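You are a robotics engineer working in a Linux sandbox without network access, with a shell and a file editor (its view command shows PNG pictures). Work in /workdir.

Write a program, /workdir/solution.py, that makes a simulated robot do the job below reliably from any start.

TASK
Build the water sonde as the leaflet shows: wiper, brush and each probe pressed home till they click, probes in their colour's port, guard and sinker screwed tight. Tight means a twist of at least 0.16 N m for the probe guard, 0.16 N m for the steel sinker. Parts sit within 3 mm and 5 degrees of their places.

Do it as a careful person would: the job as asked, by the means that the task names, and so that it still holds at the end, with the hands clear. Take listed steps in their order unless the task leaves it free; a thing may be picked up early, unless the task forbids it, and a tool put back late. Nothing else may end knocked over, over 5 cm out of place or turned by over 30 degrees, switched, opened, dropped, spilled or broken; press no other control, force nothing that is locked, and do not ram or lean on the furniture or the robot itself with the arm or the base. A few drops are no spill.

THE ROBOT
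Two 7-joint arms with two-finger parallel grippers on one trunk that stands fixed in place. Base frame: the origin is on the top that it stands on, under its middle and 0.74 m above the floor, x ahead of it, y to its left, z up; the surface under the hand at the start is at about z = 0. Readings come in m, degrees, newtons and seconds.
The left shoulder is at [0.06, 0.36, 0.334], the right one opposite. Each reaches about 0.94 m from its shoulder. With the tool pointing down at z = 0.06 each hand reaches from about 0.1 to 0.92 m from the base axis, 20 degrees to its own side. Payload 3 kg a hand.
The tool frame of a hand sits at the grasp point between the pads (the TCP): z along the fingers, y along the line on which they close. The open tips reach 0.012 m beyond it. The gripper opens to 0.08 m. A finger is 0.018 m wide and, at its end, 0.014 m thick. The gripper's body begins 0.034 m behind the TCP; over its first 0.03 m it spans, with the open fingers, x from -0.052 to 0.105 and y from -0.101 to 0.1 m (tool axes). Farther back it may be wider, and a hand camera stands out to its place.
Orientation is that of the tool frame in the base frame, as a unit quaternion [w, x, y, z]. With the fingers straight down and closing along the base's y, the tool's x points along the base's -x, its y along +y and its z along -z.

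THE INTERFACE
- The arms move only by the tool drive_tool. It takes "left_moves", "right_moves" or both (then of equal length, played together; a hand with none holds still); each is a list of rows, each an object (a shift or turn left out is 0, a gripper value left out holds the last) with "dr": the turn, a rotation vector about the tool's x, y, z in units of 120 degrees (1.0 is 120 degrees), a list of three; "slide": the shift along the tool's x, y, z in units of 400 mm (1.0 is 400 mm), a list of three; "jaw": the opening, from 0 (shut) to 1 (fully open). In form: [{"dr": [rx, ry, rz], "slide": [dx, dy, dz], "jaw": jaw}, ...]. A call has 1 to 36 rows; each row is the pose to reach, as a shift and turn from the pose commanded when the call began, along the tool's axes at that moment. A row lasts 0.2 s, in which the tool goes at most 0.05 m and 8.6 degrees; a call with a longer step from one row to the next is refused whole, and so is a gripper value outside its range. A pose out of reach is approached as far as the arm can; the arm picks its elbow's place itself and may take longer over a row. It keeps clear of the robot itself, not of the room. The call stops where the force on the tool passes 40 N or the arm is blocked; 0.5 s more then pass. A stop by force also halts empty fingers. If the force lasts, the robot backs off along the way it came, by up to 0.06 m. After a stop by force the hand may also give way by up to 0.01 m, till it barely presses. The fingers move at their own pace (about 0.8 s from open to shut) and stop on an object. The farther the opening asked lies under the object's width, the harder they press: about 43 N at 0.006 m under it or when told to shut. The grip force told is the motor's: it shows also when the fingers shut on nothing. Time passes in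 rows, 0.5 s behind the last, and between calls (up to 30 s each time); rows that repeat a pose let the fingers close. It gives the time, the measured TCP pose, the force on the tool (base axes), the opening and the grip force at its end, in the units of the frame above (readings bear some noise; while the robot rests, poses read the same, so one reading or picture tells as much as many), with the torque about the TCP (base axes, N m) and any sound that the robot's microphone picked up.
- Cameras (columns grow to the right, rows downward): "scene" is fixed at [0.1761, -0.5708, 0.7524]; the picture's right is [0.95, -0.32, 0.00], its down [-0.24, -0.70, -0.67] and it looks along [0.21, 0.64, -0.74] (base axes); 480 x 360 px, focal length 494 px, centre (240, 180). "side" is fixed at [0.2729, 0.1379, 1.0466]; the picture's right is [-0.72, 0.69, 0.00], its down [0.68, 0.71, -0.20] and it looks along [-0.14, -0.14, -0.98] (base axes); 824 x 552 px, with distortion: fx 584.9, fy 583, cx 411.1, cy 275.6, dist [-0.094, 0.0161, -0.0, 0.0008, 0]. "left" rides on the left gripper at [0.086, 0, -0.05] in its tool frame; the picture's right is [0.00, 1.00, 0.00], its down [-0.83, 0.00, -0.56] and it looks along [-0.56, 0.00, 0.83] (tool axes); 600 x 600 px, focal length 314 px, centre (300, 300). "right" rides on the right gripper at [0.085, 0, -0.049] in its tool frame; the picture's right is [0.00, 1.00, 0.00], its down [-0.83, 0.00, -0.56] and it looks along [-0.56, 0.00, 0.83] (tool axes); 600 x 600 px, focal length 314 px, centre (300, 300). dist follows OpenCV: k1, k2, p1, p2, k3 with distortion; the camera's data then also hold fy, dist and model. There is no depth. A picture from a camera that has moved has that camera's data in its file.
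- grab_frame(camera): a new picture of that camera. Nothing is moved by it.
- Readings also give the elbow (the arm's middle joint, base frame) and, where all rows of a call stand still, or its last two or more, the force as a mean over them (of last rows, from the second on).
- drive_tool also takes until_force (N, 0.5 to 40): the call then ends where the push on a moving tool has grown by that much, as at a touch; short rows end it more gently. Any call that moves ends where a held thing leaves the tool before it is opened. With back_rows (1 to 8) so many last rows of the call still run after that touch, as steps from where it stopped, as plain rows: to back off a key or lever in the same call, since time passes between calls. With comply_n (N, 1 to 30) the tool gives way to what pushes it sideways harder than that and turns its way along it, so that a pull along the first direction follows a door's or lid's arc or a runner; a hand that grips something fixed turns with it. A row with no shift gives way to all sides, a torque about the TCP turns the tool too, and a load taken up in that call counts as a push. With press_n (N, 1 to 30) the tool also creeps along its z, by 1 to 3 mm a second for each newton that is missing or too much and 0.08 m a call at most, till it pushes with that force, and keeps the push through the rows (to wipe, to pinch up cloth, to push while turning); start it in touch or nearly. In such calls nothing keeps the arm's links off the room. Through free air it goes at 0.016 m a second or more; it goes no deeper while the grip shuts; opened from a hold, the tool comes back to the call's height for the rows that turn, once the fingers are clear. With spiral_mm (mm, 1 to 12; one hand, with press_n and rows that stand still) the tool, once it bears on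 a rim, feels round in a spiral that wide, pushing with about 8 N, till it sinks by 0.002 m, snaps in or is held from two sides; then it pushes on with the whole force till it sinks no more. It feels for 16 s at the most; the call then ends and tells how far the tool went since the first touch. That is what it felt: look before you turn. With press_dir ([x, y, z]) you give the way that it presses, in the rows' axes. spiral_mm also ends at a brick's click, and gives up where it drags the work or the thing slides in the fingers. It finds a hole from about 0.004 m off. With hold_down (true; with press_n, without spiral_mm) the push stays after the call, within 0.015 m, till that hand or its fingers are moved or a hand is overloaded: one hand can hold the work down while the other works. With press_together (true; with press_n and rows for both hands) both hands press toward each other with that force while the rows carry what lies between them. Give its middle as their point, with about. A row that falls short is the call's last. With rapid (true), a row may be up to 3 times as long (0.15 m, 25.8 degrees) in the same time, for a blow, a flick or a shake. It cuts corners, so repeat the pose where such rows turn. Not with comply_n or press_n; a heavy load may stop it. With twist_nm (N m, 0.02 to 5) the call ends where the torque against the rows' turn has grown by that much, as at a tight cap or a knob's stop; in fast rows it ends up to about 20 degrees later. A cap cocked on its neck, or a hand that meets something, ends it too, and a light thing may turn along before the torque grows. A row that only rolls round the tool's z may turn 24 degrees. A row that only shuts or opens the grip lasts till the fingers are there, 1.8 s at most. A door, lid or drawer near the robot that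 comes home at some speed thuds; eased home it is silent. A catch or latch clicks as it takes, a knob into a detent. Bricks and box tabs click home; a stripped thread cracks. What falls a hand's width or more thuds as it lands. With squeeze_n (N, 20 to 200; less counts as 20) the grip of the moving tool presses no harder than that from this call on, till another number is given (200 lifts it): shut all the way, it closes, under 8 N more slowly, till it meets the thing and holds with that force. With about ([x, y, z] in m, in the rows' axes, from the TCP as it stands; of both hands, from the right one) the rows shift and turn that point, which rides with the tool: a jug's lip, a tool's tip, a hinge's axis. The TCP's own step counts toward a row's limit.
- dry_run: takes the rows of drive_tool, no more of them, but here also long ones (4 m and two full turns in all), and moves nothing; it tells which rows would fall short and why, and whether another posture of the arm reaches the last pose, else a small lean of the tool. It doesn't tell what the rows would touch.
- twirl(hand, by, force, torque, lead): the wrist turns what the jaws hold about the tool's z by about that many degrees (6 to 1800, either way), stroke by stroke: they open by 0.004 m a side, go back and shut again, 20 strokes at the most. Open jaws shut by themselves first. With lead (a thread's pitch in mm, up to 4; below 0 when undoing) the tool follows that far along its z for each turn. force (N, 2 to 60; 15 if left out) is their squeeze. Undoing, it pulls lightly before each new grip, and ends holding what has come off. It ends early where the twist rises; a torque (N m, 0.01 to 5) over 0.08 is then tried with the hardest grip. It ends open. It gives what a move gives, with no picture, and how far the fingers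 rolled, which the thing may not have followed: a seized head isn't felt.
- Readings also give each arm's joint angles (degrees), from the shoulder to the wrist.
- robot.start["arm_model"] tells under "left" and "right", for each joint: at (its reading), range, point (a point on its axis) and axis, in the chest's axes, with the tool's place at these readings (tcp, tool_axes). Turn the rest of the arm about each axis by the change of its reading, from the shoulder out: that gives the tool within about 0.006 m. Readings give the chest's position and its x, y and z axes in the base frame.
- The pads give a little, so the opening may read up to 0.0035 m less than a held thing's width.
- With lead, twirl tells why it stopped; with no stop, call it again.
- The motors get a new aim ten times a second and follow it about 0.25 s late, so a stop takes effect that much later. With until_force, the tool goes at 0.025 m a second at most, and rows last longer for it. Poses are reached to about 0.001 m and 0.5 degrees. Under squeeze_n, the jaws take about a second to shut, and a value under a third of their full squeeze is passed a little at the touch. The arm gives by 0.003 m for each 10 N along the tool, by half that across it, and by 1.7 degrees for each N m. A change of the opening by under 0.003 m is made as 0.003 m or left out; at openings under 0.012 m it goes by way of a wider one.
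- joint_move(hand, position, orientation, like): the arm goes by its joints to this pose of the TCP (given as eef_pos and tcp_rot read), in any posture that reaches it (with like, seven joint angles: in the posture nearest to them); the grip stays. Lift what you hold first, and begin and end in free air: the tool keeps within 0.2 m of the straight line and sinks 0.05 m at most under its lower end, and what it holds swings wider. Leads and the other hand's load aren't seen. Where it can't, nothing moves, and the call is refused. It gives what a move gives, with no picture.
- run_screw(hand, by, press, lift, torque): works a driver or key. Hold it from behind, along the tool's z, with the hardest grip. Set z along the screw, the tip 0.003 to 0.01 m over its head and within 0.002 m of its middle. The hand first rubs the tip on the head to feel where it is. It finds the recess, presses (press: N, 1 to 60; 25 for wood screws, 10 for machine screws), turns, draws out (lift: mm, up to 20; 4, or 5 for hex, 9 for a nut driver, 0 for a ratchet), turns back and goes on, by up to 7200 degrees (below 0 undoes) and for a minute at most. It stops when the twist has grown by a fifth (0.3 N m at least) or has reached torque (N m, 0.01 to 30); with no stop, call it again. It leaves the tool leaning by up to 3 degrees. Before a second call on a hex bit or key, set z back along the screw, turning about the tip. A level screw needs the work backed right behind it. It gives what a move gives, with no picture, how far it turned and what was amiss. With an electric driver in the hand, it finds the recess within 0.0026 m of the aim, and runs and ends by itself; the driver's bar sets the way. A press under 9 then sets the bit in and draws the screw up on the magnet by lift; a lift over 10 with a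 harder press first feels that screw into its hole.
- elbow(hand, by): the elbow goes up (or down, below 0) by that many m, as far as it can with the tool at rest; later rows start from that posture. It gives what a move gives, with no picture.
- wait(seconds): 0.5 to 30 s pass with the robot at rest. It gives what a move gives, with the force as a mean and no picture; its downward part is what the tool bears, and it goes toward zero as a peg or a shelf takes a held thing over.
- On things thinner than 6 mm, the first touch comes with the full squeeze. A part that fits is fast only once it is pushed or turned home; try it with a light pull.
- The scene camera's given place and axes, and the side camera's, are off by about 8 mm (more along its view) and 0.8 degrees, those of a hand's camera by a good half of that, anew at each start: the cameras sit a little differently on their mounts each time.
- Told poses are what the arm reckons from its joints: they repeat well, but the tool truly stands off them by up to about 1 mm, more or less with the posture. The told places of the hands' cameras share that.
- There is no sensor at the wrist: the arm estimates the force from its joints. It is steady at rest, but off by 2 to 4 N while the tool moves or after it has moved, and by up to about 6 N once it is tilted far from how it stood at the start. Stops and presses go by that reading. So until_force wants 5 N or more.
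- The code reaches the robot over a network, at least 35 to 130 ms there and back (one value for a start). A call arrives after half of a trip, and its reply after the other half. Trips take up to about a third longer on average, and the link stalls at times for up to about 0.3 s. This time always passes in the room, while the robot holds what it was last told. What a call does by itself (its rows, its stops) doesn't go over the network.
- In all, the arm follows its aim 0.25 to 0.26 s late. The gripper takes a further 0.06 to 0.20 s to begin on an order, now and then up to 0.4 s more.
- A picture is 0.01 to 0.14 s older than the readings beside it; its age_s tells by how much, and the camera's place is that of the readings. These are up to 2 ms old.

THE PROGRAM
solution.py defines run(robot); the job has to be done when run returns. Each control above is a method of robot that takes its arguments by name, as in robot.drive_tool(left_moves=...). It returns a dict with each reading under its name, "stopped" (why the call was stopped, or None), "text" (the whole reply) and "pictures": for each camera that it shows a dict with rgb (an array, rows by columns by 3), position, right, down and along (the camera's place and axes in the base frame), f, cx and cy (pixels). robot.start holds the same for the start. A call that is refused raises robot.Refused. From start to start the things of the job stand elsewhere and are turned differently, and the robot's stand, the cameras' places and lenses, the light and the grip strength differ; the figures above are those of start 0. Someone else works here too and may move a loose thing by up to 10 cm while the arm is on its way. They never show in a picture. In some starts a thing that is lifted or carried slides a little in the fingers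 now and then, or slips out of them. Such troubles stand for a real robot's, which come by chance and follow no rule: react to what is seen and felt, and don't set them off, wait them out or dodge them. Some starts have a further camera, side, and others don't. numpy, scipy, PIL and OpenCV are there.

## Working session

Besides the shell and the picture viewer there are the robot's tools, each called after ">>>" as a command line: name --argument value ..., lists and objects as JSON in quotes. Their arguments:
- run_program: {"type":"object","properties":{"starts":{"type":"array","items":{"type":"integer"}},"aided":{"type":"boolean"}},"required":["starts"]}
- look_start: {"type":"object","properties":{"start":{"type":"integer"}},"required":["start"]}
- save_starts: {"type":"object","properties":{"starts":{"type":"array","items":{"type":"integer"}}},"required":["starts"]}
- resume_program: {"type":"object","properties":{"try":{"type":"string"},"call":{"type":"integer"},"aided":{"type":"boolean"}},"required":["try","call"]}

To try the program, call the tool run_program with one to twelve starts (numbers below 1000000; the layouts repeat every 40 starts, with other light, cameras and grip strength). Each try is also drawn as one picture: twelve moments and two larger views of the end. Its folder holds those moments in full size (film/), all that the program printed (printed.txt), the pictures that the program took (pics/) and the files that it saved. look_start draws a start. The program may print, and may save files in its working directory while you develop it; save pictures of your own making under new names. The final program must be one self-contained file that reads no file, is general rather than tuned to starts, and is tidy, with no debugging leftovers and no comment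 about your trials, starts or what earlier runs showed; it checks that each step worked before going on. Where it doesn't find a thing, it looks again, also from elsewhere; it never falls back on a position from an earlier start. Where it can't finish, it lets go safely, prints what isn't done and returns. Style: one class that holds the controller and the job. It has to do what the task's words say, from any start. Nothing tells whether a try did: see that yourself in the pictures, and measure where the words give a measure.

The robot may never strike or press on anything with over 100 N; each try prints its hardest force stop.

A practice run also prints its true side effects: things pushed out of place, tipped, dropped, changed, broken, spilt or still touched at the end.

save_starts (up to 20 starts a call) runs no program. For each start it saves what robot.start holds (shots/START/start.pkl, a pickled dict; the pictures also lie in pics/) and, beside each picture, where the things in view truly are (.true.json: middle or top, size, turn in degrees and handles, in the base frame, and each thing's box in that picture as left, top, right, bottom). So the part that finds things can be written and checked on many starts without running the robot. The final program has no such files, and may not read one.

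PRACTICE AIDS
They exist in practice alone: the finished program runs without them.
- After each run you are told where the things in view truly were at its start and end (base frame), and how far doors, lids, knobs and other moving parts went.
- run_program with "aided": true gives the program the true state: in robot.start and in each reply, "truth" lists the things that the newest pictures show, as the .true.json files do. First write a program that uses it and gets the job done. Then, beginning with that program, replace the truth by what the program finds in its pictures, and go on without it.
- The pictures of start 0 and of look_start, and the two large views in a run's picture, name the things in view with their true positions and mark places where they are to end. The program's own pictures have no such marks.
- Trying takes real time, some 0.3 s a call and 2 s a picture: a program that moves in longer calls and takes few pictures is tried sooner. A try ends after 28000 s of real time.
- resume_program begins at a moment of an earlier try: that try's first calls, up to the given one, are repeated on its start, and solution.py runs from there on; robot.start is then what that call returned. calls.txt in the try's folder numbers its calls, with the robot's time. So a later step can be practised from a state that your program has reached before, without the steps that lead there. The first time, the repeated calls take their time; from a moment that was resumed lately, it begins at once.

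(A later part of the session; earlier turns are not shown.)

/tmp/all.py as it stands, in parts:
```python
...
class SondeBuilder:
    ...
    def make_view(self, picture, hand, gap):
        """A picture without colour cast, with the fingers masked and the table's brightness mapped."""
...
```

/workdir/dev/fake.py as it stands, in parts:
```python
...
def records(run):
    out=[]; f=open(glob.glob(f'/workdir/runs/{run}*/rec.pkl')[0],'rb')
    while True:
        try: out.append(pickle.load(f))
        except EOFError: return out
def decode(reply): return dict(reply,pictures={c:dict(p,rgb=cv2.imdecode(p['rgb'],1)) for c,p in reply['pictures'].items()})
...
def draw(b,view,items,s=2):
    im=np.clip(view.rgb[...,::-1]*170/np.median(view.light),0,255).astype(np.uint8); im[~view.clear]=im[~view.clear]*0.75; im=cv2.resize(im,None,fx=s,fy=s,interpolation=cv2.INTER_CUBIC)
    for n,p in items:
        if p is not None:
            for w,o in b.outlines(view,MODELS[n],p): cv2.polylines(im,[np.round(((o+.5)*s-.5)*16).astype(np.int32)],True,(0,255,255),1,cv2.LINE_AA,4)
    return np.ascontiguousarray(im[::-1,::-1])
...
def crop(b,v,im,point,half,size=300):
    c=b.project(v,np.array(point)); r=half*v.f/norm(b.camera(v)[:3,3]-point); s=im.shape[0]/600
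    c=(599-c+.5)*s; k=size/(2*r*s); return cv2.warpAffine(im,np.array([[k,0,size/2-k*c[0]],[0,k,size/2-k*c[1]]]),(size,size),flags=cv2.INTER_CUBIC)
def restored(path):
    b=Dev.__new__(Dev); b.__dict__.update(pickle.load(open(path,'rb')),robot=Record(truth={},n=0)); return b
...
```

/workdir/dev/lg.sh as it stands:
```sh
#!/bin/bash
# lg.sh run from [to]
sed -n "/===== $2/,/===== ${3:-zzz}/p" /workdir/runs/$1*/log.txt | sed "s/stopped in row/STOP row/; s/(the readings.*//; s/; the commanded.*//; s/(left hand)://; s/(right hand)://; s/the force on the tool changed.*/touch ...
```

```bash
cd /workdir; W=175 dev/lg.sh 033_start122 "guard" | grep -v "JM\|^held\|g0.0[78]" | head -75
```

```text
===== guard after call 197
  #198 t325.4 r 5  p[0.2896 -0.0995 0.4496] F[-1 -1 0] Tz-0.24 g0.0299 q[31 -34 17 132 1 90 -46]
find guard [202, 207] r0.63 err[-1.0 -0.1 -0.9] yaw -61.8 true 28.0 tilt 90
note guard [0.4211 0.0086 0.0421] err[-1.0 -0.1 -0.9] yaw -61.8 true 28.0 tilt 90
plan guard 0 None 0.0s
plan guard 4 right tilt 55 w 0.0125 cost 10.1 1.1s
  #211 t346.1 r 9  p[0.4398 -0.0270 0.2301] F[0 -0 -3] Tz-0.18 g0.029 q[18 2 14 135 47 51 61]
hover guard #212 r0.57 d [0.6 1.2 0. ] err[-0.3 1.1 -0.9] yaw -61.8 true 28.0 tilt 90
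  #213 t347.4 r 3  p[0.4408 -0.0245 0.1303] F[1 0 -2] Tz-0.23 g0.029 q[19 15 15 134 53 40 51]
  #214 t349.1 r 6 {uf: 8} p[0.4411 -0.0254 0.1103] F[2 -0 -3] Tz-0.23 g0.029 q[19 18 16 134 54 39 49]
  #215 t350.9 r 8 {uf: 8} p[0.4409 -0.0250 0.0978] F[1 0 -3] Tz-0.30 g0.029 q[19 20 16 134 56 37 47] STOP row 6  touch
RECOVER guard
  #216 t352.2 r 3  p[0.4400 -0.0249 0.1975] F[0 1 -3] Tz-0.13 g0.029 q[19 6 15 135 48 47 59]
  #217 t354.1 r 6  p[0.4294 -0.0323 0.4504] F[1 1 -5] Tz-0.14 g0.029 q[16 -15 12 121 39 77 79]
find guard [221, 226] r0.64 err[-0.5 -0.6 -0.9] yaw -61.7 true 28.0 tilt 90
note guard [0.4224 0.0101 0.0421] err[-0.5 -0.6 -0.9] yaw -61.7 true 28.0 tilt 90
find guard [231, 234, 238] r0.12 err[24.3 -36.1 22.5] yaw 0.0 true 28.0 tilt 90
find guard [231, 234, 238] r0.18 err[19.1 -10.7 -0.9] yaw 179.9 true 28.0 tilt 90
find guard [231, 234, 238] r0.26 err[2.3 -6.6 11.7] yaw -59.8 true 28.0 tilt 90
note guard [ 0.4365 -0.0196  0.107 ] err[2.3 -6.6 11.7] yaw -59.8 true 28.0 tilt 90
plan guard 0 None 0.0s
plan guard 4 None 0.1s
plan guard 22 right tilt -140 w 0.004 cost 7.2 1.0s
  #240 t396.4 r 6  p[0.4716 -0.0019 0.2546] F[-0 -2 -2] Tz-0.19 g0.0255 q[26 5 15 125 2 50 -82]
hover guard #241 r0.34 d [ 1.5 -0.8  0. ] err[3.5 -7.6 11.7] yaw -60.2 true 28.0 tilt 90
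  #242 t397.7 r 3  p[0.4736 -0.0021 0.1541] F[0 -1 0] Tz-0.13 g0.0255 q[30 15 10 128 1 36 -81]
  #243 t399.4 r 6 {uf: 8} p[0.4742 -0.0025 0.1336] F[0 0 0] Tz0.05 g0.0255 q[30 18 10 129 0 33 -80]
  #244 t401.6 r 8 {uf: 8} p[0.4740 -0.0029 0.1038] F[-1 -0 0] Tz-0.03 g0.0255 q[31 21 9 128 -2 30 -79]
  #245 t402.7 r 1  p[0.4742 -0.0027 0.1035] F[-1 -0 0] Tz0.01 g0.0 q[31 22 9 128 -2 30 -79]
RECOVER guard
  #246 t403.7 r 1  p[0.4742 -0.0027 0.1035] F[-1 -0 0] Tz0.01 g0.012 q[31 22 9 128 -2 30 -79]
  #247 t404.8 r 3  p[0.4734 -0.0033 0.2037] F[0 -1 -2] Tz-0.13 g0.012 q[29 10 12 127 1 43 -80]
  #248 t406.8 r 7  p[0.4245 -0.0457 0.4498] F[1 -0 -1] Tz-0.30 g0.012 q[28 -15 11 118 6 77 -83]
find guard [252, 257] r0.64 err[-0.5 -0.7 -0.9] yaw -61.8 true 28.0 tilt 90
note guard [0.4226 0.01   0.0421] err[-0.5 -0.7 -0.9] yaw -61.8 true 28.0 tilt 90
find guard [262, 265, 269] r0.15 err[11.5 -21.7 22.5] yaw 0.0 true 28.0 tilt 90
find guard [262, 265, 269] r0.17 err[16.1 -7.2 -0.9] yaw -159.4 true 28.0 tilt 90
find guard [262, 265, 269] r0.23 err[9.9 -4.6 6.5] yaw -92.9 true 28.0 tilt 90
find guard [272, 275] r0.65 err[-1.0 -1.1 -0.9] yaw -61.8 true 28.0 tilt 90
note guard [0.422  0.0096 0.0421] err[-1.0 -1.1 -0.9] yaw -61.8 true 28.0 tilt 90
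find guard [278, 281, 285] r0.13 err[25.1 -36.7 22.5] yaw 0.0 true 28.0 tilt 90
find guard [278, 281, 285] r0.63 err[-0.1 -0.7 -0.9] yaw -61.8 true 28.0 tilt 90
find guard [278, 281, 285] r0.26 err[1.7 -6.6 11.7] yaw -59.5 true 28.0 tilt 90
note guard [0.4229 0.01   0.0421] err[-0.1 -0.7 -0.9] yaw -61.8 true 28.0 tilt 90
plan guard 0 None 0.0s
plan guard 4 right tilt -55 w 0.0125 cost 10.5 0.9s
  #289 t475.7 r 9  p[0.4412 -0.0245 0.2301] F[-0 0 -2] Tz-0.39 g0.0283 q[21 2 12 134 47 51 -119]
hover guard #290 r0.28 d [ 0.9 -0.3  0. ] err[1.2 -0.8 -0.9] yaw -61.3 true 28.0 tilt 90
  #291 t477.1 r 3  p[0.4427 -0.0255 0.1296] F[0 -0 -3] Tz-0.25 g0.0283 q[21 15 13 134 53 41 -130]
  #292 t478.6 r 5 {uf: 8} p[0.4424 -0.0259 0.1104] F[0 1 -3] Tz-0.11 g0.0283 q[21 18 13 134 54 39 -131]
  #293 t480.4 r 8 {uf: 8} p[0.4438 -0.0250 0.0969] F[0 1 -2] Tz-0.24 g0.0285 q[21 20 14 133 55 38 -133] STOP row 6  touch
RECOVER guard
  #294 t481.6 r 3  p[0.4436 -0.0251 0.1971] F[1 0 -3] Tz-0.14 g0.0283 q[20 7 13 134 48 48 -121]
  #295 t483.5 r 6  p[0.4274 -0.0354 0.4496] F[1 1 -4] Tz-0.15 g0.0283 q[18 -15 10 121 38 78 -101]
find guard [299, 302] r0.64 err[-0.7 -0.8 -0.9] yaw -61.5 true 28.0 tilt 90
note guard [0.4221 0.0098 0.0421] err[-0.7 -0.8 -0.9] yaw -61.5 true 28.0 tilt 90
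find guard [307, 310, 314] r0.15 err[12.5 -23.3 22.5] yaw 0.0 true 28.0 tilt 90
find guard [307, 310, 314] r0.18 err[17.1 -8.9 -0.9] yaw -177.4 true 28.0 tilt 90
find guard [307, 310, 314] r0.23 err[8.4 -4.6 6.5] yaw -95.5 true 28.0 tilt 90
find guard [317, 320] r0.65 err[-1.1 -1.1 -0.9] yaw -61.9 true 28.0 tilt 90
note guard [0.4221 0.0097 0.0421] err[-1.1 -1.1 -0.9] yaw -61.9 true 28.0 tilt 90
find guard [323, 326, 330] r0.13 err[24.1 -37.0 22.5] yaw 0.0 true 28.0 tilt 90
find guard [323, 326, 330] r0.64 err[0.1 -0.5 -0.9] yaw -61.4 true 28.0 tilt 90
find guard [323, 326, 330] r0.26 err[2.0 -6.7 11.7] yaw -62.7 true 28.0 tilt 90
note guard [0.4227 0.01   0.0421] err[0.1 -0.5 -0.9] yaw -61.4 true 28.0 tilt 90
plan guard 0 None 0.0s
plan guard 4 left tilt 55 w 0.0125 cost 11.7 1.4s
  #336 t556.4 l 10  p[0.4433 -0.0249 0.2306] F[0 0 0] Tz-0.14 g0.0281 q[43 26 6 95 -10 93 -10]
hover guard #337 r0.51 d [1.1 2.2 0. ] err[0.8 1.4 -0.9] yaw -61.9 true 28.0 tilt 90
  #338 t557.7 l 3  p[0.4430 -0.0235 0.1304] F[0 1 3] Tz-0.01 g0.0281 q[43 34 6 99 -11 82 -8]
  #339 t559.4 l 6 {uf: 8} p[0.4424 -0.0232 0.1097] F[-0 1 3] Tz-0.10 g0.0281 q[43 36 6 99 -11 80 -8]
  #340 t561.1 l 8 {uf: 8} p[0.4430 -0.0231 0.0973] F[-1 1 3] Tz-0.06 g0.0281 q[43 38 6 98 -11 79 -8] STOP row 5  touch
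RECOVER guard
  #341 t562.2 l 3  p[0.4425 -0.0229 0.1974] F[1 -1 1] Tz-0.23 g0.0281 q[42 29 7 97 -10 89 -10]
find guard [344, 347] r0.61 err[1.4 2.1 -0.9] yaw -61.9 true 28.0 tilt 90
```

View /workdir/runs/033_start122/film.png

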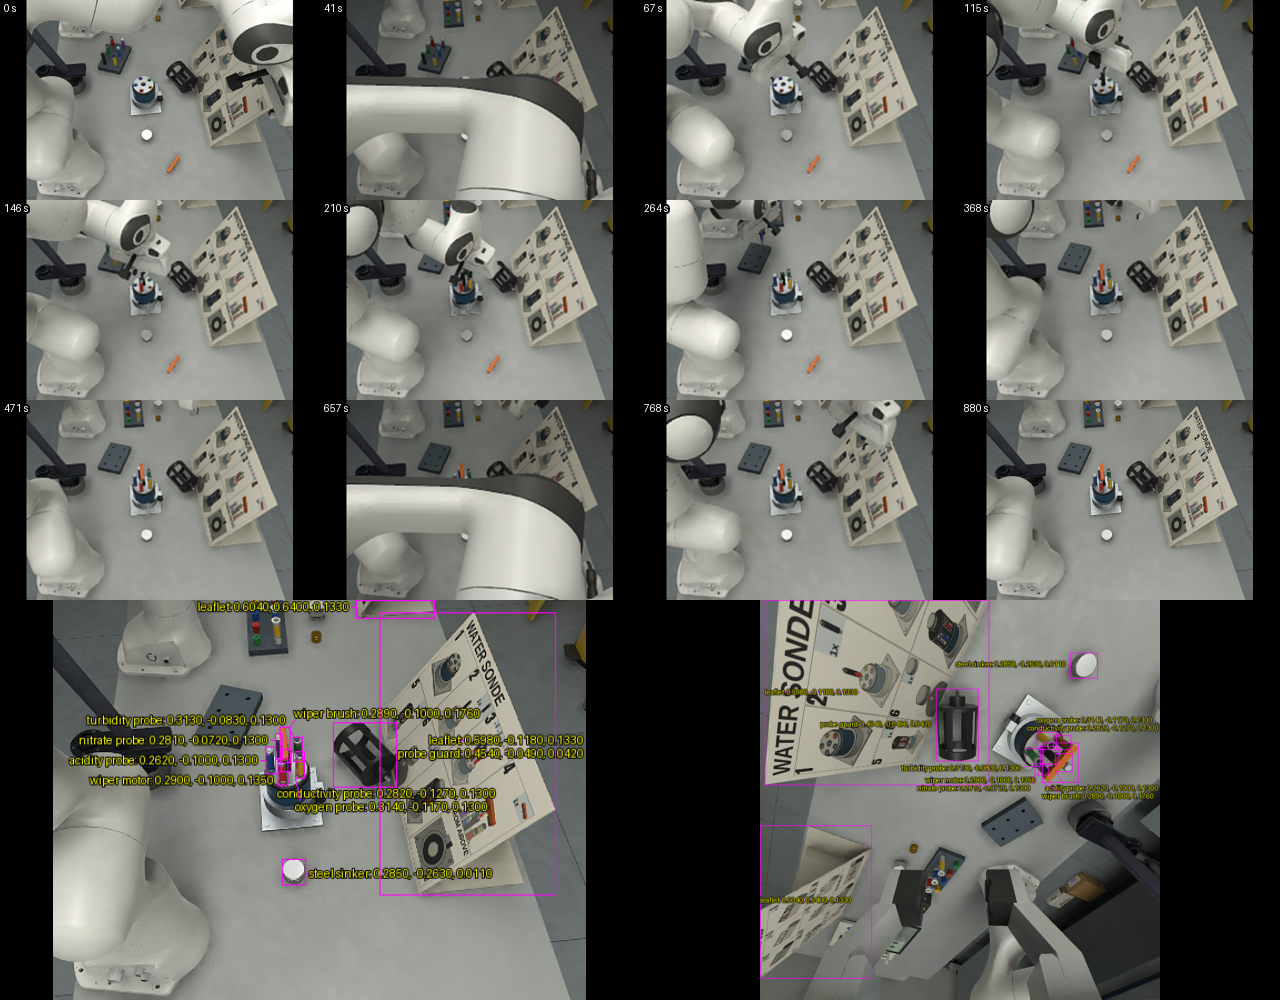

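```bash
cat > /tmp/a.py <<'E'
from fake import *
ims=[]
for run,st,ns in (('033_start122',197,(202,207,212)),('032_start104',190,(193,196,199))):
    b=restored(f'/workdir/runs/{run}/state_{st}.pkl'); rec=records(run); row=[]
    for n in ns:
        h=rec[n][1]['camera']; v=b.make_view(decode(rec[n][2])['pictures'][h],h,0.03)
        t=[t for t in rec[n][2]['truth'] if t['name']=='probe guard'][0]; print(t)
        im=draw(b,v,[],3); im=(255*(im/255)**0.6).astype(np.uint8)
        row.append(crop(b,v,im,np.array(t['centre']),0.09,400))
    ims.append(np.hstack(row))
cv2.imwrite('/tmp/a.png',np.vstack(ims))
E
/tmp/py /tmp/a.py
```

```text
{'name': 'probe guard', 'centre': [0.453, -0.049, 0.043], 'size': [0.085, 0.085, 0.131], 'yaw': 28.0, 'tilt': 90, 'foot_top_z': [-0.007, 0.092]}
{'name': 'probe guard', 'centre': [0.453, -0.049, 0.043], 'size': [0.085, 0.085, 0.131], 'yaw': 28.0, 'tilt': 90, 'foot_top_z': [-0.007, 0.092]}
{'name': 'probe guard', 'centre': [0.453, -0.049, 0.043], 'size': [0.085, 0.085, 0.131], 'yaw': 28.0, 'tilt': 90, 'foot_top_z': [-0.007, 0.092]}
{'name': 'probe guard', 'centre': [0.193, 0.096, 0.043], 'size': [0.085, 0.085, 0.131], 'yaw': 92.0, 'tilt': 90, 'foot_top_z': [0.0, 0.085]}
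{'name': 'probe guard', 'centre': [0.193, 0.096, 0.043], 'size': [0.085, 0.085, 0.131], 'yaw': 92.0, 'tilt': 90, 'foot_top_z': [0.0, 0.085]}
{'name': 'probe guard', 'centre': [0.193, 0.096, 0.043], 'size': [0.085, 0.085, 0.131], 'yaw': 92.0, 'tilt': 90, 'foot_top_z': [0.0, 0.085]}
```

View /tmp/a.png

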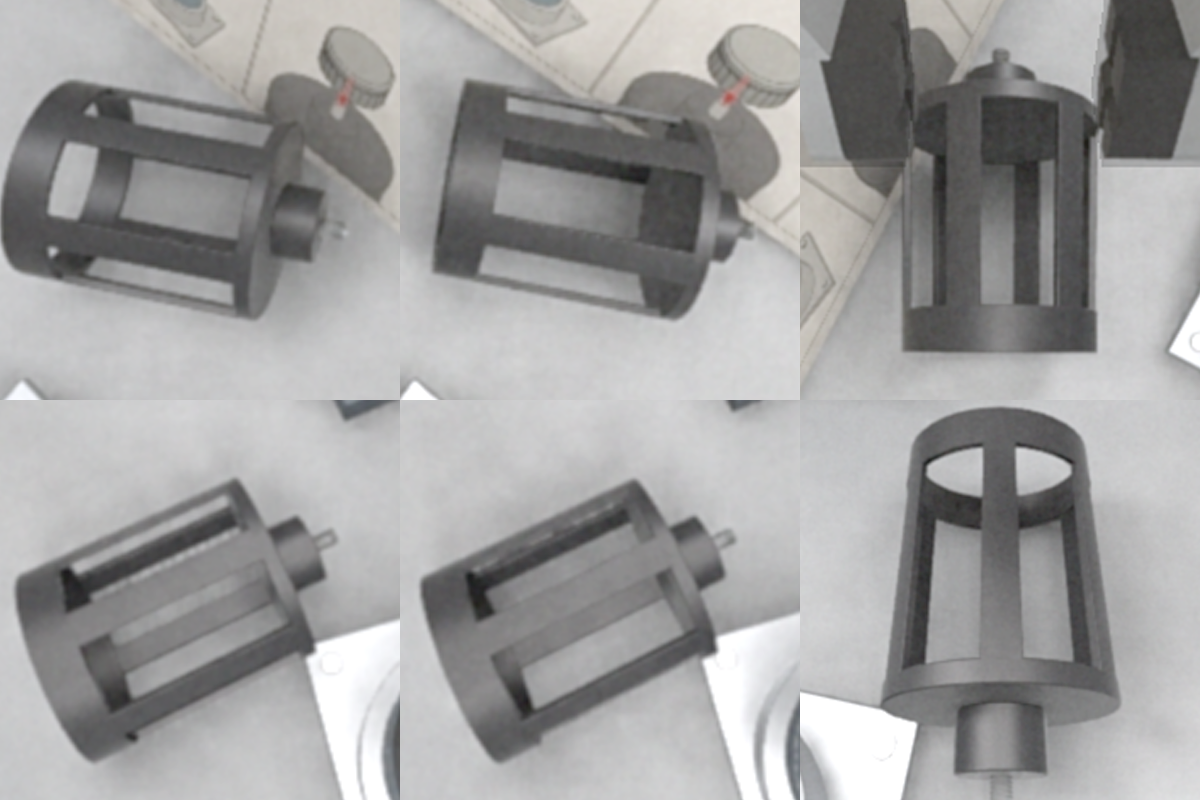

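```bash
cd /workdir; grep -n -B9 -A1 "passed its limit" runs/033_start122/log.txt | grep -v "find\|held" | cut -c1-200; echo; grep -B3 -A2 "passed its limit" runs/033_start134/log.txt runs/033_start129/log.txt -h| cut -c1-220
```

```text
461-plan guard 22 right tilt -130 w 0.004 cost 6.8 1.9s
462-  #445 t746.9 l 7  p[0.4243 0.0487 0.4498] F[0 -1 1] Tz-0.18 g0.08 q[6 -18 30 118 9 78 -107]
463-  #446 t750.1 l JM  p[0.4127 0.6773 0.4676] F[-0 -0 1] Tz-0.12 g0.08 q[32 -37 -56 115 -31 87 -2]
464-  #447 t750.9 r 1  p[0.4132 -0.6773 0.4499] F[0 -1 1] Tz-0.09 g0.0798 q[31 -38 -57 118 -31 84 -2]
465-  #448 t753.6 r JM  p[0.3695 -0.0439 0.4499] F[-1 -2 4] Tz0.13 g0.0798 q[54 -10 7 115 -32 98 -56]
466-  #450 t756.7 r 10  p[0.3892 -0.0115 0.1926] F[-1 -3 3] Tz0.26 g0.0265 q[51 12 7 126 -38 70 -37]
467-hover guard #451 r0.59 d [-2.3 -2.6  0. ] err[0.2 -0.4 -0.9] yaw -59.8 true 28.0 tilt 90
468-  #453 t758.1 r 3  p[0.3883 -0.0165 0.1917] F[-1 -2 1] Tz0.05 g0.0265 q[51 11 7 128 -39 68 -38]
469-hover guard #454 r0.61 d [ 0.7 -0.1  0. ] err[-0.3 -1.2 -0.9] yaw -61.1 true 28.0 tilt 90
470:  #455 t759.7 r 3  p[0.3894 -0.0162 0.0977] F[-1 -2 3] Tz0.18 g0.0265 q[51 23 6 127 -44 61 -29] stopped in row 3 (right hand): the force on the tool passed its limit at 40 N (the readings are from
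471-RECOVER guard

  #263 t457.8 r 3 {'press_n': 2} p[0.2876 -0.5512 0.2235] F[-0 -0 1] Tz-0.07 g0.0314 q[-60 -39 24 170 20 49 42]
  #264 t458.7 r 2 {'until_force': 8} p[0.2877 -0.5510 0.2291] F[0 1 -1] Tz0.00 g0.0314 q[-60 -40 24 170 19 50 42]
  #265 t460.0 r 5 {'until_force': 7} p[0.2876 -0.5512 0.2231] F[2 0 0] Tz-0.02 g0.0314 q[-60 -39 24 170 19 49 42] stopped in row 4 (right hand): the force on the tool changed by as much as was asked; the commanded pose n
  #266 t462.2 r 4 {'press_n': 10, 'spiral_mm': 4} p[0.2904 -0.5504 0.2181] F[1 1 -3] Tz-0.13 g0.0314 q[-59 -38 24 170 20 47 42] the right tool went since the first touch: [0.0025, 0.0011, -0.0049] stopped in row 4 (right
  #267 t463.3 r 3 {'press_n': 2} p[0.2904 -0.5504 0.2181] F[-0 1 -0] Tz-0.10 g0.0314 q[-59 -38 24 170 20 47 42]
  #268 t464.4 r 2 {'until_force': 8} p[0.2904 -0.5504 0.2181] F[0 1 -3] Tz-0.10 g0.0314 q[-59 -38 24 170 20 47 42] stopped in row 2 (right hand): the force on the tool changed by as much as was asked; the commanded pose 
--
  #165 t278.6 r 2  p[0.2854 -0.2947 0.1163] F[2 -1 -2] Tz-0.15 g0.0138 q[-8 9 17 150 6 76 -174]
  #167 t284.1 r 22  p[0.2790 -0.6413 0.2228] F[1 0 -1] Tz-0.01 g0.0138 q[-39 -4 -10 138 -7 78 -88]
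  #168 t288.0 r 17  p[0.0427 -0.8045 0.0649] F[1 -2 -0] Tz-0.06 g0.0138 q[-63 22 -24 135 -10 42 -34]
  #169 t291.4 r 17 {'until_force': 6} p[0.0428 -0.8043 0.0150] F[-1 1 1] Tz-0.12 g0.0138 q[-65 30 -22 133 -7 36 -34] stopped in row 15 (right hand): the force on the tool passed its limit at 40 N (the readings are from a
  #170 t292.6 r 3 {'press_n': 2} p[0.0429 -0.8044 0.0150] F[-1 2 3] Tz-0.14 g0.0138 q[-65 30 -22 133 -7 36 -34]
note purple probe [ 0.0042 -0.7662  0.0029] err[-1.0 -1.6 -3.4] yaw -44.7 true 48.0 tilt 78
--
  #316 t550.1 r 10  p[0.3827 -0.3843 0.0652] F[2 -0 0] Tz0.07 g0.0799 q[-5 10 3 153 -14 42 -9]
hover brush #317 r0.88 d [0.2 0.  0. ] err[-0.8 -1.3 -0.3] yaw 110.2 true -70.0 tilt 0
  #318 t552.0 r 6 {'until_force': 8} p[0.3817 -0.3833 0.0452] F[1 0 -1] Tz0.11 g0.0799 q[-4 13 3 153 -16 38 -7]
  #319 t554.4 r 8 {'until_force': 8} p[0.3823 -0.3830 0.0151] F[0 1 -1] Tz0.15 g0.0799 q[-4 19 2 151 -18 34 -5] stopped in row 8 (right hand): the force on the tool passed its limit at 40 N (the readings are from after t
RECOVER brush
  #320 t555.5 r 3  p[0.3817 -0.3828 0.1150] F[1 -0 -2] Tz0.16 g0.0799 q[-4 0 4 154 -11 50 -11]
```

```bash
cd /workdir; W=200 dev/lg.sh 033_start129 "purple" "guard"| grep -v "JM\|^find\|g0.0[78].*" | head -90
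```

```text
===== purple probe after call 157
plan purple probe 0 right tilt 25 w 0.014 cost 13.9 3.5s
plan purple probe 19 right tilt 55 w 0.014 cost 4.1 1.0s
  #159 t270.3 r 22  p[0.3057 -0.3443 0.2168] F[1 -1 -1] Tz-0.08 g0.0305 q[-11 -8 11 148 5 90 -145]
  #160 t272.6 r 9  p[0.2875 -0.2949 0.1160] F[4 -2 -1] Tz-0.19 g0.0305 q[-4 10 13 149 6 77 -174]
hover purple probe #161 r0.95 d [-2.7  0.3  0. ] err[-3.6 -0.6 0.0] yaw 0.0 true -74.0 tilt 0
  #162 t274.6 r 6 {uf: 8} p[0.2857 -0.2948 0.0959] F[2 -1 -1] Tz-0.07 g0.0305 q[-7 13 16 149 5 73 -174]
  #163 t276.8 r 8 {uf: 8} p[0.2860 -0.2947 0.0657] F[2 -1 -2] Tz0.03 g0.0305 q[-7 18 15 148 4 68 -173]
  #164 t277.7 r 1  p[0.2860 -0.2947 0.0657] F[2 -0 -2] Tz0.04 g0.0138 q[-7 18 15 148 4 68 -173]
  #165 t278.6 r 2  p[0.2854 -0.2947 0.1163] F[2 -1 -2] Tz-0.15 g0.0138 q[-8 9 17 150 6 76 -174]
  #167 t284.1 r 22  p[0.2790 -0.6413 0.2228] F[1 0 -1] Tz-0.01 g0.0138 q[-39 -4 -10 138 -7 78 -88]
  #168 t288.0 r 17  p[0.0427 -0.8045 0.0649] F[1 -2 -0] Tz-0.06 g0.0138 q[-63 22 -24 135 -10 42 -34]
  #169 t291.4 r 17 {uf: 6} p[0.0428 -0.8043 0.0150] F[-1 1 1] Tz-0.12 g0.0138 q[-65 30 -22 133 -7 36 -34] STOP row 15  the force on the tool passed its limit at 40 N 
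  #170 t292.6 r 3 {press_n: 2} p[0.0429 -0.8044 0.0150] F[-1 2 3] Tz-0.14 g0.0138 q[-65 30 -22 133 -7 36 -34]
note purple probe [ 0.0042 -0.7662  0.0029] err[-1.0 -1.6 -3.4] yaw -44.7 true 48.0 tilt 78
  #171 t294.0 r 1  p[0.0430 -0.8047 0.0150] F[-1 1 3] Tz-0.12 g0.0221 q[-65 30 -22 133 -7 36 -34]
  #172 t295.6 r 5  p[0.0556 -0.8167 0.1051] F[0 -1 0] Tz-0.17 g0.0219 q[-61 18 -24 133 -10 49 -33]
note purple probe [ 0.0577 -0.7956  0.01  ] err[28.7 -3.6 40.0] yaw 0.0 true 44.0 tilt 90
note purple probe [ 0.0603 -0.8259  0.0069] err[5.1 -7.8 -0.1] yaw 135.1 true 44.0 tilt 90
note sinker [ 0.2461 -0.6941  0.    ] err[-1.9 -0.1 0.0] yaw 0.0 true 115.0 tilt 0
plan purple probe 0 right tilt 92 w 0.014 cost 13.9 2.2s
plan purple probe 19 right tilt -92 w 0.014 cost 1.9 0.4s
  #180 t307.7 r 12  p[0.0193 -0.7870 0.0632] F[-0 -1 -1] Tz0.17 g0.0305 q[-65 17 -26 149 19 19 -63]
hover purple probe #181 r0.90 d [-0.3 -0.3  0. ] err[5.5 -7.4 -0.1] yaw 133.5 true 44.0 tilt 90
  #182 t309.6 r 6 {uf: 8} p[0.0211 -0.7852 0.0426] F[-1 -0 0] Tz-0.02 g0.0305 q[-67 21 -22 148 24 15 -65]
  #183 t311.7 r 8 {uf: 8} p[0.0218 -0.7859 0.0127] F[-1 -0 1] Tz0.11 g0.0305 q[-72 26 -16 146 28 12 -68]
  #184 t313.2 r 1  p[0.0216 -0.7862 0.0127] F[-2 0 4] Tz0.05 g0.013 q[-72 26 -16 146 28 12 -69]
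  #185 t314.2 r 2  p[0.0218 -0.7851 0.0619] F[-0 -2 -1] Tz-0.05 g0.013 q[-64 17 -26 149 20 18 -62]
  #187 t319.3 r 22  p[0.2885 -0.8310 0.0634] F[-0 0 0] Tz-0.02 g0.013 q[-70 24 5 133 -8 21 -148]
  #188 t322.8 r 16 {uf: 6} p[0.2896 -0.8304 0.0125] F[0 -0 1] Tz0.03 g0.013 q[-69 32 4 131 -10 16 -146] STOP row 15  touch
  #189 t324.0 r 3 {press_n: 2} p[0.2892 -0.8312 0.0125] F[1 1 3] Tz-0.02 g0.013 q[-69 32 4 131 -10 16 -146]
note purple probe [ 0.2896 -0.7757  0.0069] err[-0.7 8.3 -0.2] yaw -90.4 true 180.0 tilt 90
  #190 t324.9 r 1  p[0.2891 -0.8311 0.0125] F[0 0 2] Tz-0.02 g0.0219 q[-69 32 4 131 -10 16 -146]
  #191 t326.5 r 5  p[0.2884 -0.8284 0.1070] F[-0 0 -1] Tz0.00 g0.0219 q[-72 18 7 134 -7 26 -149]
note purple probe [ 0.2867 -0.8585  0.0069] err[-2.2 -0.5 -0.1] yaw 89.8 true 180.0 tilt 90
note guard [ 0.4634 -0.6713  0.0421] err[-1.6 -1.1 -0.9] yaw -164.2 true -82.0 tilt 90
note sinker [ 0.2459 -0.6946  0.    ] err[-2.1 -0.6 0.0] yaw 0.0 true 115.0 tilt 0
plan purple probe 0 right tilt 92 w 0.014 cost 13.7 1.6s
  #204 t352.6 r 13  p[0.2868 -0.8016 0.0622] F[-0 -2 -0] Tz0.03 g0.03 q[-57 22 -5 136 7 24 -158]
hover purple probe #205 r0.92 d [ 0.7 -0.8  0. ] err[-1.3 -1.3 -0.1] yaw 89.5 true 180.0 tilt 90
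  #206 t354.3 r 5 {uf: 8} p[0.2878 -0.8037 0.0431] F[-1 -1 0] Tz0.03 g0.03 q[-58 25 -4 135 8 22 -158]
  #207 t356.4 r 8 {uf: 8} p[0.2876 -0.8032 0.0127] F[1 -0 3] Tz0.06 g0.03 q[-58 30 -3 134 8 19 -159]
  #208 t357.4 r 1  p[0.2879 -0.8032 0.0126] F[1 0 4] Tz0.04 g0.013 q[-59 30 -3 134 8 18 -159]
  #209 t358.3 r 2  p[0.2875 -0.8026 0.0613] F[-1 -1 -0] Tz-0.07 g0.013 q[-58 22 -5 136 6 24 -157]
  #210 t361.0 r 9  p[0.2775 -0.7816 0.4506] F[1 0 0] Tz0.10 g0.013 q[-54 -15 -8 117 -1 80 -151]
  #212 dry right hand would fall short: row 24, 25, 26 (row 24: joint 2, 6 at its end (1 is at the shoulder); short by 0.001 m and 5.0 degrees; another posture of the arm reaches the last pose)
  #213 dry right hand would fall short: row 24, 25, 26 (row 24: joint 2, 6 at its end (1 is at the shoulder); short by 0.001 m and 5.0 degrees; another posture of the arm reaches the last pose)
RECOVER purple probe
  #215 t369.7 r 1  p[0.3739 -0.5237 0.4503] F[-1 2 -3] Tz0.39 g0.013 q[-66 -59 63 152 -46 69 108]
  #218 t380.0 r 13  p[0.2867 -0.8008 0.0613] F[-1 0 -1] Tz0.07 g0.013 q[-58 22 -4 136 6 24 -157]
  #219 t383.5 r 16 {uf: 6} p[0.2869 -0.8012 0.0127] F[0 1 -1] Tz0.08 g0.013 q[-59 30 -3 134 8 19 -158] STOP row 15  touch
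  #220 t384.7 r 3 {press_n: 2} p[0.2869 -0.8011 0.0127] F[-0 2 2] Tz0.08 g0.013 q[-59 30 -3 134 8 19 -158]
note purple probe [ 0.2866 -0.8571  0.0067] err[-0.2 -1.1 -0.1] yaw 89.7 true 179.0 tilt 90
  #221 t385.6 r 1  p[0.2870 -0.8011 0.0127] F[-0 2 2] Tz0.09 g0.0219 q[-59 30 -3 134 8 18 -158]
  #222 t387.2 r 5  p[0.2864 -0.8025 0.1069] F[-2 0 2] Tz-0.01 g0.0219 q[-58 15 -4 137 4 30 -156]
note purple probe [ 0.2809 -0.8004  0.01  ] err[-7.1 18.6 40.0] yaw 0.0 true 179.0 tilt 90
note purple probe [ 0.2851 -0.8567  0.0069] err[-2.2 -0.7 -0.1] yaw 88.9 true 179.0 tilt 90
held purple probe #232 r0.21 d [-0.  -0.4  4.6] err[-5.0 -25.5 44.6] yaw -0.0 true 179.0 tilt 90
held purple probe #232 r0.89 d [-0.7 -0.2  0. ] err[-1.5 -1.4 -1.1] yaw 88.4 true 179.0 tilt 90
held purple probe #232 r0.89 d [0.3 0.1 0.6] err[-1.4 -1.3 -0.6] yaw 88.8 true 179.0 tilt 90
held purple probe #232 r0.89 d [-0.7  1.1  1.6] err[-1.1 8.9 -0.9] yaw -90.4 true 179.0 tilt 90
note purple probe [ 0.2863 -0.8571  0.0069] err[-1.3 -1.1 -0.1] yaw 89.3 true 179.0 tilt 90
note guard [ 0.4632 -0.6709  0.0421] err[-1.8 -0.9 -0.9] yaw -164.1 true -82.0 tilt 90
note sinker [ 0.2457 -0.6946  0.    ] err[-2.3 -0.6 0.0] yaw 0.0 true 115.0 tilt 0
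plan purple probe 0 right tilt -92 w 0.014 cost 13.9 2.1s
plan purple probe 19 right tilt -92 w 0.014 cost 1.8 0.4s
  #240 t417.8 r 22  p[0.2883 -0.8038 0.0654] F[-2 -1 1] Tz0.05 g0.0297 q[-42 23 -19 135 20 26 -1]
  #241 t419.3 r 4  p[0.2867 -0.8015 0.0622] F[-0 -0 0] Tz0.00 g0.0297 q[-39 24 -21 135 22 26 11]
hover purple probe #242 r0.90 d [0.3 0.2 0. ] err[-1.1 -0.9 -0.1] yaw 89.6 true 179.0 tilt 90
  #243 t421.0 r 5 {uf: 8} p[0.2868 -0.8009 0.0425] F[0 0 -1] Tz0.07 g0.0297 q[-41 27 -19 135 24 24 10]
  #244 t423.1 r 8 {uf: 8} p[0.2876 -0.8006 0.0127] F[1 2 2] Tz0.15 g0.0297 q[-43 31 -16 133 27 20 8]
  #245 t424.2 r 1  p[0.2875 -0.8006 0.0126] F[1 1 1] Tz0.11 g0.013 q[-43 31 -16 133 27 20 8]
  #246 t425.2 r 2  p[0.2867 -0.8000 0.0616] F[-0 1 0] Tz-0.10 g0.014 q[-38 24 -22 136 22 25 12]
  #248 t430.3 r 22  p[0.2885 -0.8266 0.0627] F[-1 -1 -0] Tz0.00 g0.0124 q[-71 24 6 133 -7 22 -120]
  #249 t432.1 r 6  p[0.2894 -0.8300 0.0627] F[-0 0 -1] Tz-0.03 g0.0124 q[-76 25 11 133 -14 22 -143]
  #250 t435.3 r 16 {uf: 6} p[0.2897 -0.8303 0.0204] F[-1 -1 -1] Tz0.13 g0.0124 q[-74 31 8 131 -16 18 -141] STOP row 13  touch
  #251 t436.3 r 6 {uf: 6} p[0.2898 -0.8304 0.0204] F[-1 -0 -1] Tz0.08 g0.0124 q[-74 31 8 131 -16 18 -141] STOP row 2  touch
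  #252 t437.3 r 6 {uf: 6} p[0.2896 -0.8305 0.0204] F[-2 1 2] Tz0.05 g0.0124 q[-74 31 8 131 -16 18 -141] STOP row 2  touch
  #253 t438.4 r 3 {press_n: 2} p[0.2892 -0.8304 0.0204] F[-1 -0 2] Tz0.10 g0.0124 q[-74 31 8 131 -16 18 -141]
note purple probe [ 0.2893 -0.7741  0.0147] err[-0.8 -2.1 7.7] yaw -90.1 true -1.0 tilt 90
  #254 t439.6 r 1  p[0.2893 -0.8303 0.0193] F[-1 -1 -0] Tz0.11 g0.0224 q[-74 31 8 131 -16 18 -141]
  #255 t441.1 r 5  p[0.2897 -0.8281 0.1141] F[-2 0 -1] Tz-0.02 g0.0224 q[-78 17 14 134 -10 28 -146]
note purple probe [ 0.2804 -0.7994  0.01  ] err[-7.6 9.6 40.0] yaw 0.0 true -1.0 tilt 90
note purple probe [ 0.2862 -0.7724  0.0069] err[-2.3 -0.4 -0.1] yaw -90.8 true -1.0 tilt 90
note guard [ 0.4634 -0.6712  0.0421] err[-1.7 -1.1 -0.9] yaw -164.2 true -82.0 tilt 90
note sinker [ 0.2459 -0.6946  0.    ] err[-2.1 -0.6 0.0] yaw 0.0 true 115.0 tilt 0
plan purple probe 0 right tilt -80 w 0.014 cost 13.2 3.1s
plan purple probe 19 right tilt -92 w 0.014 cost 1.7 0.7s
  #268 t472.1 r 13  p[0.2870 -0.8294 0.0619] F[1 -1 1] Tz0.04 g0.03 q[-43 26 -19 133 20 22 -167]
hover purple probe #269 r0.91 d [ 0.6 -1.1  0. ] err[-1.6 -1.5 -0.1] yaw -90.6 true -1.0 tilt 90
```

```bash
cd /workdir; grep -h "^plan" runs/033_start134/log.txt | cut -c1-70 | paste - - ; W=180 dev/lg.sh 033_start113 "brush" "guard"| grep -v "JM\|g0.0[78].*" | awk 'NR<34 || NR>95' | head -80
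```

```text
plan wiper 0 right tilt -35 w 0.015 cost 5.7 6.6s	plan red probe 0 right tilt -35 w 0.014 cost 6.6 16.5s
plan yellow probe 0 right tilt -25 w 0.014 cost 5.2 7.0s	plan green probe 0 right tilt -25 w 0.014 cost 8.1 5.4s
plan blue probe 0 right tilt -25 w 0.014 cost 7.0 6.3s	plan purple probe 0 right tilt 12 w 0.014 cost 10.3 3.7s
plan purple probe 15 right tilt 55 w 0.014 cost 4.2 1.0s	plan purple probe 0 right tilt 92 w 0.014 cost 14.2 2.1s
plan purple probe 14 right tilt -92 w 0.014 cost 1.8 0.3s	plan purple probe 0 right tilt 92 w 0.014 cost 13.9 1.8s
plan brush 0 right tilt -25 w 0.068 cost 6.5 0.6s	plan guard 0 None 0.0s
plan guard 4 right tilt 35 w 0.0315 cost 4.1 0.5s	plan guard 0 right tilt 0 w 0.0315 cost 3.8 0.4s
plan sinker 0 right tilt -12 w 0.042 cost 3.8 3.6s	
===== brush after call 162
find brush [165, 168] r0.84 err[1.2 1.7 -0.3] yaw 88.7 true -91.0 tilt 0
note brush [ 0.3722 -0.2693  0.    ] err[1.2 1.7 -0.3] yaw 88.7 true -91.0 tilt 0
find sinker [165, 168] r0.38 err[-0.2 1.8 0.0] yaw 0.0 true -104.0 tilt 0
find guard [165, 168] r0.65 err[0.8 1.5 -0.9] yaw 48.8 true 130.0 tilt 90
note guard [ 0.2267 -0.2878  0.0421] err[0.8 1.5 -0.9] yaw 48.8 true 130.0 tilt 90
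plan brush 0 right tilt 12 w 0.068 cost 5.8 0.5s
hover brush #172 r0.87 d [ 0.9 -0.3  0. ] err[2.1 1.4 -0.3] yaw 89.3 true -91.0 tilt 0
  #175 t309.8 r 1  p[0.3737 -0.2696 0.0145] F[-1 -1 2] Tz0.13 g0.067 q[38 18 -16 157 31 19 -188]
  #176 t310.8 r 2  p[0.3734 -0.2700 0.0643] F[-1 -2 0] Tz-0.06 g0.067 q[44 7 -26 161 15 26 -176]
  #178 t314.2 r 12  p[0.2912 -0.0987 0.2164] F[-0 -2 2] Tz0.02 g0.067 q[55 -20 -10 157 6 52 -139]
held brush #179 r0.75 d [-0.1  0.  -0.5] err[1.4 0.3 0.1] yaw 90.7 true -90.0 tilt 0
  #180 t316.0 r 5 {uf: 7} p[0.2909 -0.0991 0.2002] F[-0 -1 1] Tz0.02 g0.067 q[55 -18 -10 158 7 48 -139]
  #181 t317.4 r 6 {uf: 7} p[0.2917 -0.0990 0.1921] F[-2 -2 1] Tz0.01 g0.067 q[55 -16 -10 158 7 47 -140] STOP row 4  touch
  #182 t318.8 r 4 {press_n: 12} p[0.2924 -0.0985 0.1919] F[-4 -3 12] Tz-0.02 g0.067 q[55 -16 -10 158 7 47 -140]
  #183 t319.8 r 2  p[0.2924 -0.1004 0.1931] F[-1 -2 -0] Tz-0.08 g0.067 q[55 -17 -10 158 7 47 -140]
  #184 t320.8 r 5 {uf: 7} p[0.2933 -0.0995 0.1918] F[-0 -0 2] Tz0.02 g0.067 q[55 -16 -10 158 7 47 -140] STOP row 2  touch
  #185 t322.2 r 4 {press_n: 12} p[0.2934 -0.0996 0.1918] F[-2 -1 12] Tz0.01 g0.067 q[55 -16 -10 158 7 47 -140]
  #186 t323.2 r 2  p[0.2919 -0.0982 0.1929] F[0 -1 1] Tz-0.01 g0.067 q[55 -16 -10 158 7 47 -140]
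  #187 t324.3 r 5 {uf: 7} p[0.2928 -0.0970 0.1917] F[-0 -2 1] Tz-0.03 g0.067 q[55 -16 -10 158 7 47 -140] STOP row 3  touch
  #188 t325.7 r 4 {press_n: 12} p[0.2931 -0.0973 0.1917] F[-2 -2 12] Tz-0.03 g0.067 q[55 -16 -10 158 7 47 -140]
  #189 t326.7 r 2  p[0.2900 -0.0979 0.1930] F[1 -2 0] Tz0.05 g0.067 q[55 -17 -10 158 7 47 -139]
  #190 t327.8 r 5 {uf: 7} p[0.2903 -0.0977 0.1918] F[-0 -2 2] Tz0.02 g0.067 q[55 -16 -10 158 7 47 -140] STOP row 2  touch
  #191 t329.1 r 4 {press_n: 12} p[0.2906 -0.0971 0.1920] F[-1 -4 12] Tz0.00 g0.067 q[55 -16 -10 158 7 47 -140]
  #192 t330.1 r 2  p[0.2889 -0.0997 0.1933] F[0 -1 0] Tz0.04 g0.067 q[55 -17 -10 158 8 47 -140]
  #193 t331.2 r 5 {uf: 7} p[0.2893 -0.0995 0.1920] F[-0 -2 0] Tz0.05 g0.067 q[55 -17 -10 158 8 47 -140] STOP row 2  touch
  #194 t332.6 r 4 {press_n: 12} p[0.2899 -0.0991 0.1921] F[-2 -3 11] Tz0.05 g0.067 q[55 -17 -10 158 8 47 -140]
  #195 t333.6 r 2  p[0.2892 -0.1010 0.1930] F[-1 -2 -0] Tz-0.10 g0.067 q[55 -17 -10 158 7 48 -139]
  #196 t334.6 r 5 {uf: 7} p[0.2895 -0.1008 0.1919] F[-1 -2 1] Tz-0.11 g0.067 q[55 -17 -10 158 7 47 -139] STOP row 2  touch
  #197 t336.0 r 4 {press_n: 12} p[0.2903 -0.1005 0.1917] F[-2 -3 11] Tz-0.09 g0.067 q[55 -17 -10 158 7 47 -140]
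  #198 t337.0 r 2  p[0.2926 -0.1010 0.1931] F[-2 -1 0] Tz0.04 g0.067 q[55 -17 -10 158 7 47 -140]
  #199 t338.1 r 5 {uf: 7} p[0.2927 -0.1009 0.1917] F[-1 -2 1] Tz-0.08 g0.067 q[55 -16 -10 158 7 47 -140] STOP row 3  touch
  #200 t339.5 r 4 {press_n: 12} p[0.2928 -0.1011 0.1917] F[-2 -2 12] Tz-0.08 g0.067 q[55 -17 -10 158 7 47 -140]
  #278 t471.0 r 12  p[0.2906 -0.0983 0.2157] F[-1 -1 0] Tz-0.10 g0.067 q[41 -20 5 157 12 52 -144]
held brush #279 r0.75 d [-0.1 -0.4 -0.5] err[1.5 0.3 -0.3] yaw 90.7 true -90.0 tilt 0
  #280 t472.8 r 5 {uf: 7} p[0.2918 -0.0996 0.1995] F[-0 -1 1] Tz-0.01 g0.067 q[41 -17 5 158 13 49 -144]
  #281 t474.2 r 6 {uf: 7} p[0.2910 -0.0990 0.1917] F[-0 -1 3] Tz-0.01 g0.067 q[41 -16 5 158 13 48 -144] STOP row 4  touch
  #282 t475.6 r 4 {press_n: 12} p[0.2913 -0.0987 0.1917] F[-3 -3 14] Tz-0.05 g0.067 q[41 -16 5 158 13 47 -144]
  #283 t476.6 r 2  p[0.2921 -0.0991 0.1926] F[-1 -2 1] Tz-0.05 g0.067 q[41 -16 4 158 13 48 -144]
  #284 t477.8 r 5 {uf: 7} p[0.2926 -0.0991 0.1919] F[-1 -2 2] Tz-0.03 g0.067 q[41 -16 4 158 13 48 -144] STOP row 3  touch
  #285 t479.2 r 4 {press_n: 12} p[0.2928 -0.0988 0.1919] F[-4 -4 12] Tz-0.03 g0.067 q[41 -16 4 158 13 47 -144]
  #286 t480.2 r 2  p[0.2916 -0.0982 0.1929] F[-1 -2 -0] Tz-0.07 g0.067 q[41 -16 5 158 13 48 -144]
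  #287 t481.2 r 5 {uf: 7} p[0.2919 -0.0982 0.1917] F[-0 -2 1] Tz0.02 g0.067 q[41 -16 5 158 13 47 -144] STOP row 2  touch
  #288 t482.6 r 4 {press_n: 12} p[0.2922 -0.0979 0.1917] F[-3 -4 12] Tz0.03 g0.067 q[41 -16 5 158 13 47 -144]
  #289 t483.6 r 2  p[0.2890 -0.0971 0.1924] F[-1 -1 -0] Tz-0.04 g0.067 q[41 -16 5 158 13 48 -144]
  #290 t484.6 r 5 {uf: 7} p[0.2891 -0.0970 0.1919] F[-1 -2 1] Tz0.01 g0.067 q[41 -16 5 158 13 47 -144] STOP row 2  touch
  #291 t486.0 r 4 {press_n: 12} p[0.2894 -0.0967 0.1919] F[-4 -4 12] Tz0.00 g0.067 q[41 -16 5 158 13 47 -144]
  #292 t487.0 r 2  p[0.2887 -0.0994 0.1917] F[-1 -1 1] Tz0.01 g0.067 q[41 -16 5 158 13 48 -144]
  #293 t488.1 r 5 {uf: 7} p[0.2888 -0.0992 0.1917] F[-1 -2 2] Tz-0.07 g0.067 q[41 -16 5 158 13 48 -144] STOP row 2  touch
  #294 t489.4 r 4 {press_n: 12} p[0.2890 -0.0991 0.1917] F[-1 -2 9] Tz-0.08 g0.067 q[41 -16 5 158 13 48 -144]
  #295 t490.4 r 2  p[0.2901 -0.1010 0.1934] F[-0 -2 1] Tz-0.17 g0.067 q[41 -17 4 158 13 48 -144]
  #296 t491.5 r 5 {uf: 7} p[0.2900 -0.1010 0.1919] F[-1 -1 2] Tz0.03 g0.067 q[41 -17 4 158 13 48 -144] STOP row 2  touch
  #297 t492.9 r 4 {press_n: 12} p[0.2903 -0.1008 0.1918] F[-3 -2 12] Tz0.01 g0.067 q[41 -17 4 159 13 47 -144]
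  #298 t494.1 r 2  p[0.2917 -0.1015 0.1921] F[-0 -2 2] Tz0.01 g0.067 q[41 -16 4 158 13 48 -144]
  #299 t495.1 r 5 {uf: 7} p[0.2919 -0.1013 0.1916] F[-1 -1 2] Tz-0.02 g0.067 q[41 -16 4 158 13 48 -144] STOP row 2  touch
  #300 t496.5 r 4 {press_n: 12} p[0.2923 -0.1010 0.1916] F[-2 -1 12] Tz-0.03 g0.067 q[41 -16 4 158 13 48 -144]
  #301 t497.5 r 2  p[0.2906 -0.0993 0.1929] F[0 -1 0] Tz-0.04 g0.067 q[41 -16 5 158 13 48 -144]
  #302 t498.6 r 5 {uf: 7} p[0.2905 -0.0992 0.1917] F[-0 -1 1] Tz-0.11 g0.067 q[41 -16 4 158 13 48 -144] STOP row 2  touch
  #303 t499.9 r 4 {press_n: 12} p[0.2908 -0.0989 0.1917] F[-4 -3 12] Tz-0.12 g0.067 q[41 -16 4 158 13 48 -144]
  #304 t500.9 r 2  p[0.2943 -0.0995 0.1925] F[-0 -1 1] Tz-0.03 g0.067 q[41 -16 4 158 13 48 -145]
  #305 t502.1 r 5 {uf: 7} p[0.2943 -0.0992 0.1916] F[-0 -0 1] Tz-0.03 g0.067 q[41 -16 4 158 13 47 -145] STOP row 3  touch
  #306 t503.4 r 4 {press_n: 12} p[0.2946 -0.0987 0.1916] F[-3 -2 12] Tz-0.02 g0.067 q[41 -16 4 158 13 47 -145]
  #307 t504.4 r 2  p[0.2944 -0.0977 0.1925] F[-0 -1 2] Tz-0.09 g0.067 q[41 -16 4 157 13 48 -144]
  #308 t505.9 r 5 {uf: 7} p[0.2941 -0.0975 0.1846] F[-0 -2 3] Tz0.14 g0.067 q[41 -14 4 158 13 46 -145] STOP row 5  touch
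  #309 t508.1 r 8 {press_n: 30} p[0.2956 -0.0975 0.1821] F[-5 -7 31] Tz0.10 g0.0673 q[41 -14 4 157 12 46 -144] heard: snap
  #310 t509.9 r 6 {press_n: 2} p[0.2944 -0.0984 0.1824] F[1 -3 2] Tz0.04 g0.067 q[41 -14 4 158 13 46 -144]
note brush [ 0.2944 -0.0985  0.1681] err[1.4 0.5 -0.1] yaw 90.3 true -90.0 tilt 2
hover brush #313 r0.84 d [-0.4  0.7  0. ] err[1.0 1.3 -0.3] yaw 89.7 true -90.0 tilt 2
  #317 t518.6 r 1  p[0.2936 -0.0978 0.1830] F[-2 -0 -0] Tz0.02 g0.067 q[41 -14 5 158 12 46 -143]
  #318 t519.4 r 1 {uf: 7} p[0.2922 -0.0989 0.1829] F[3 -3 1] Tz0.12 g0.067 q[42 -15 4 159 13 45 -144]
hover brush #321 r0.85 d [-1.4 -1.   0. ] err[1.6 0.3 -0.3] yaw 91.0 true -90.0 tilt 1
  #325 t527.8 r 1  p[0.2924 -0.0989 0.1832] F[-2 -1 2] Tz0.05 g0.067 q[42 -15 4 158 12 46 -145]
  #326 t528.6 r 1 {uf: 7} p[0.2920 -0.0998 0.1832] F[1 -2 2] Tz-0.04 g0.067 q[42 -15 4 159 13 46 -145]
hover brush #329 r0.86 d [-0.5 -0.2  0. ] err[1.0 1.1 -0.3] yaw 90.6 true -90.0 tilt 1
  #333 t536.9 r 1  p[0.2917 -0.0984 0.1833] F[-1 -1 2] Tz0.07 g0.067 q[42 -14 4 158 12 46 -144]
  #334 t537.7 r 1 {uf: 7} p[0.2915 -0.0995 0.1833] F[1 -1 1] Tz0.02 g0.067 q[42 -15 4 158 13 46 -144]
hover brush #337 r0.86 d [0.1 0.3 0. ] err[1.1 1.4 -0.3] yaw 90.1 true -91.0 tilt 0
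  #341 t545.9 r 1  p[0.2916 -0.0981 0.1827] F[-1 -1 2] Tz0.08 g0.067 q[42 -15 4 158 12 46 -144]
  #342 t546.6 r 1 {uf: 7} p[0.2915 -0.0990 0.1829] F[1 1 2] Tz-0.04 g0.067 q[42 -15 4 159 13 45 -145]
===== guard after call 344
```

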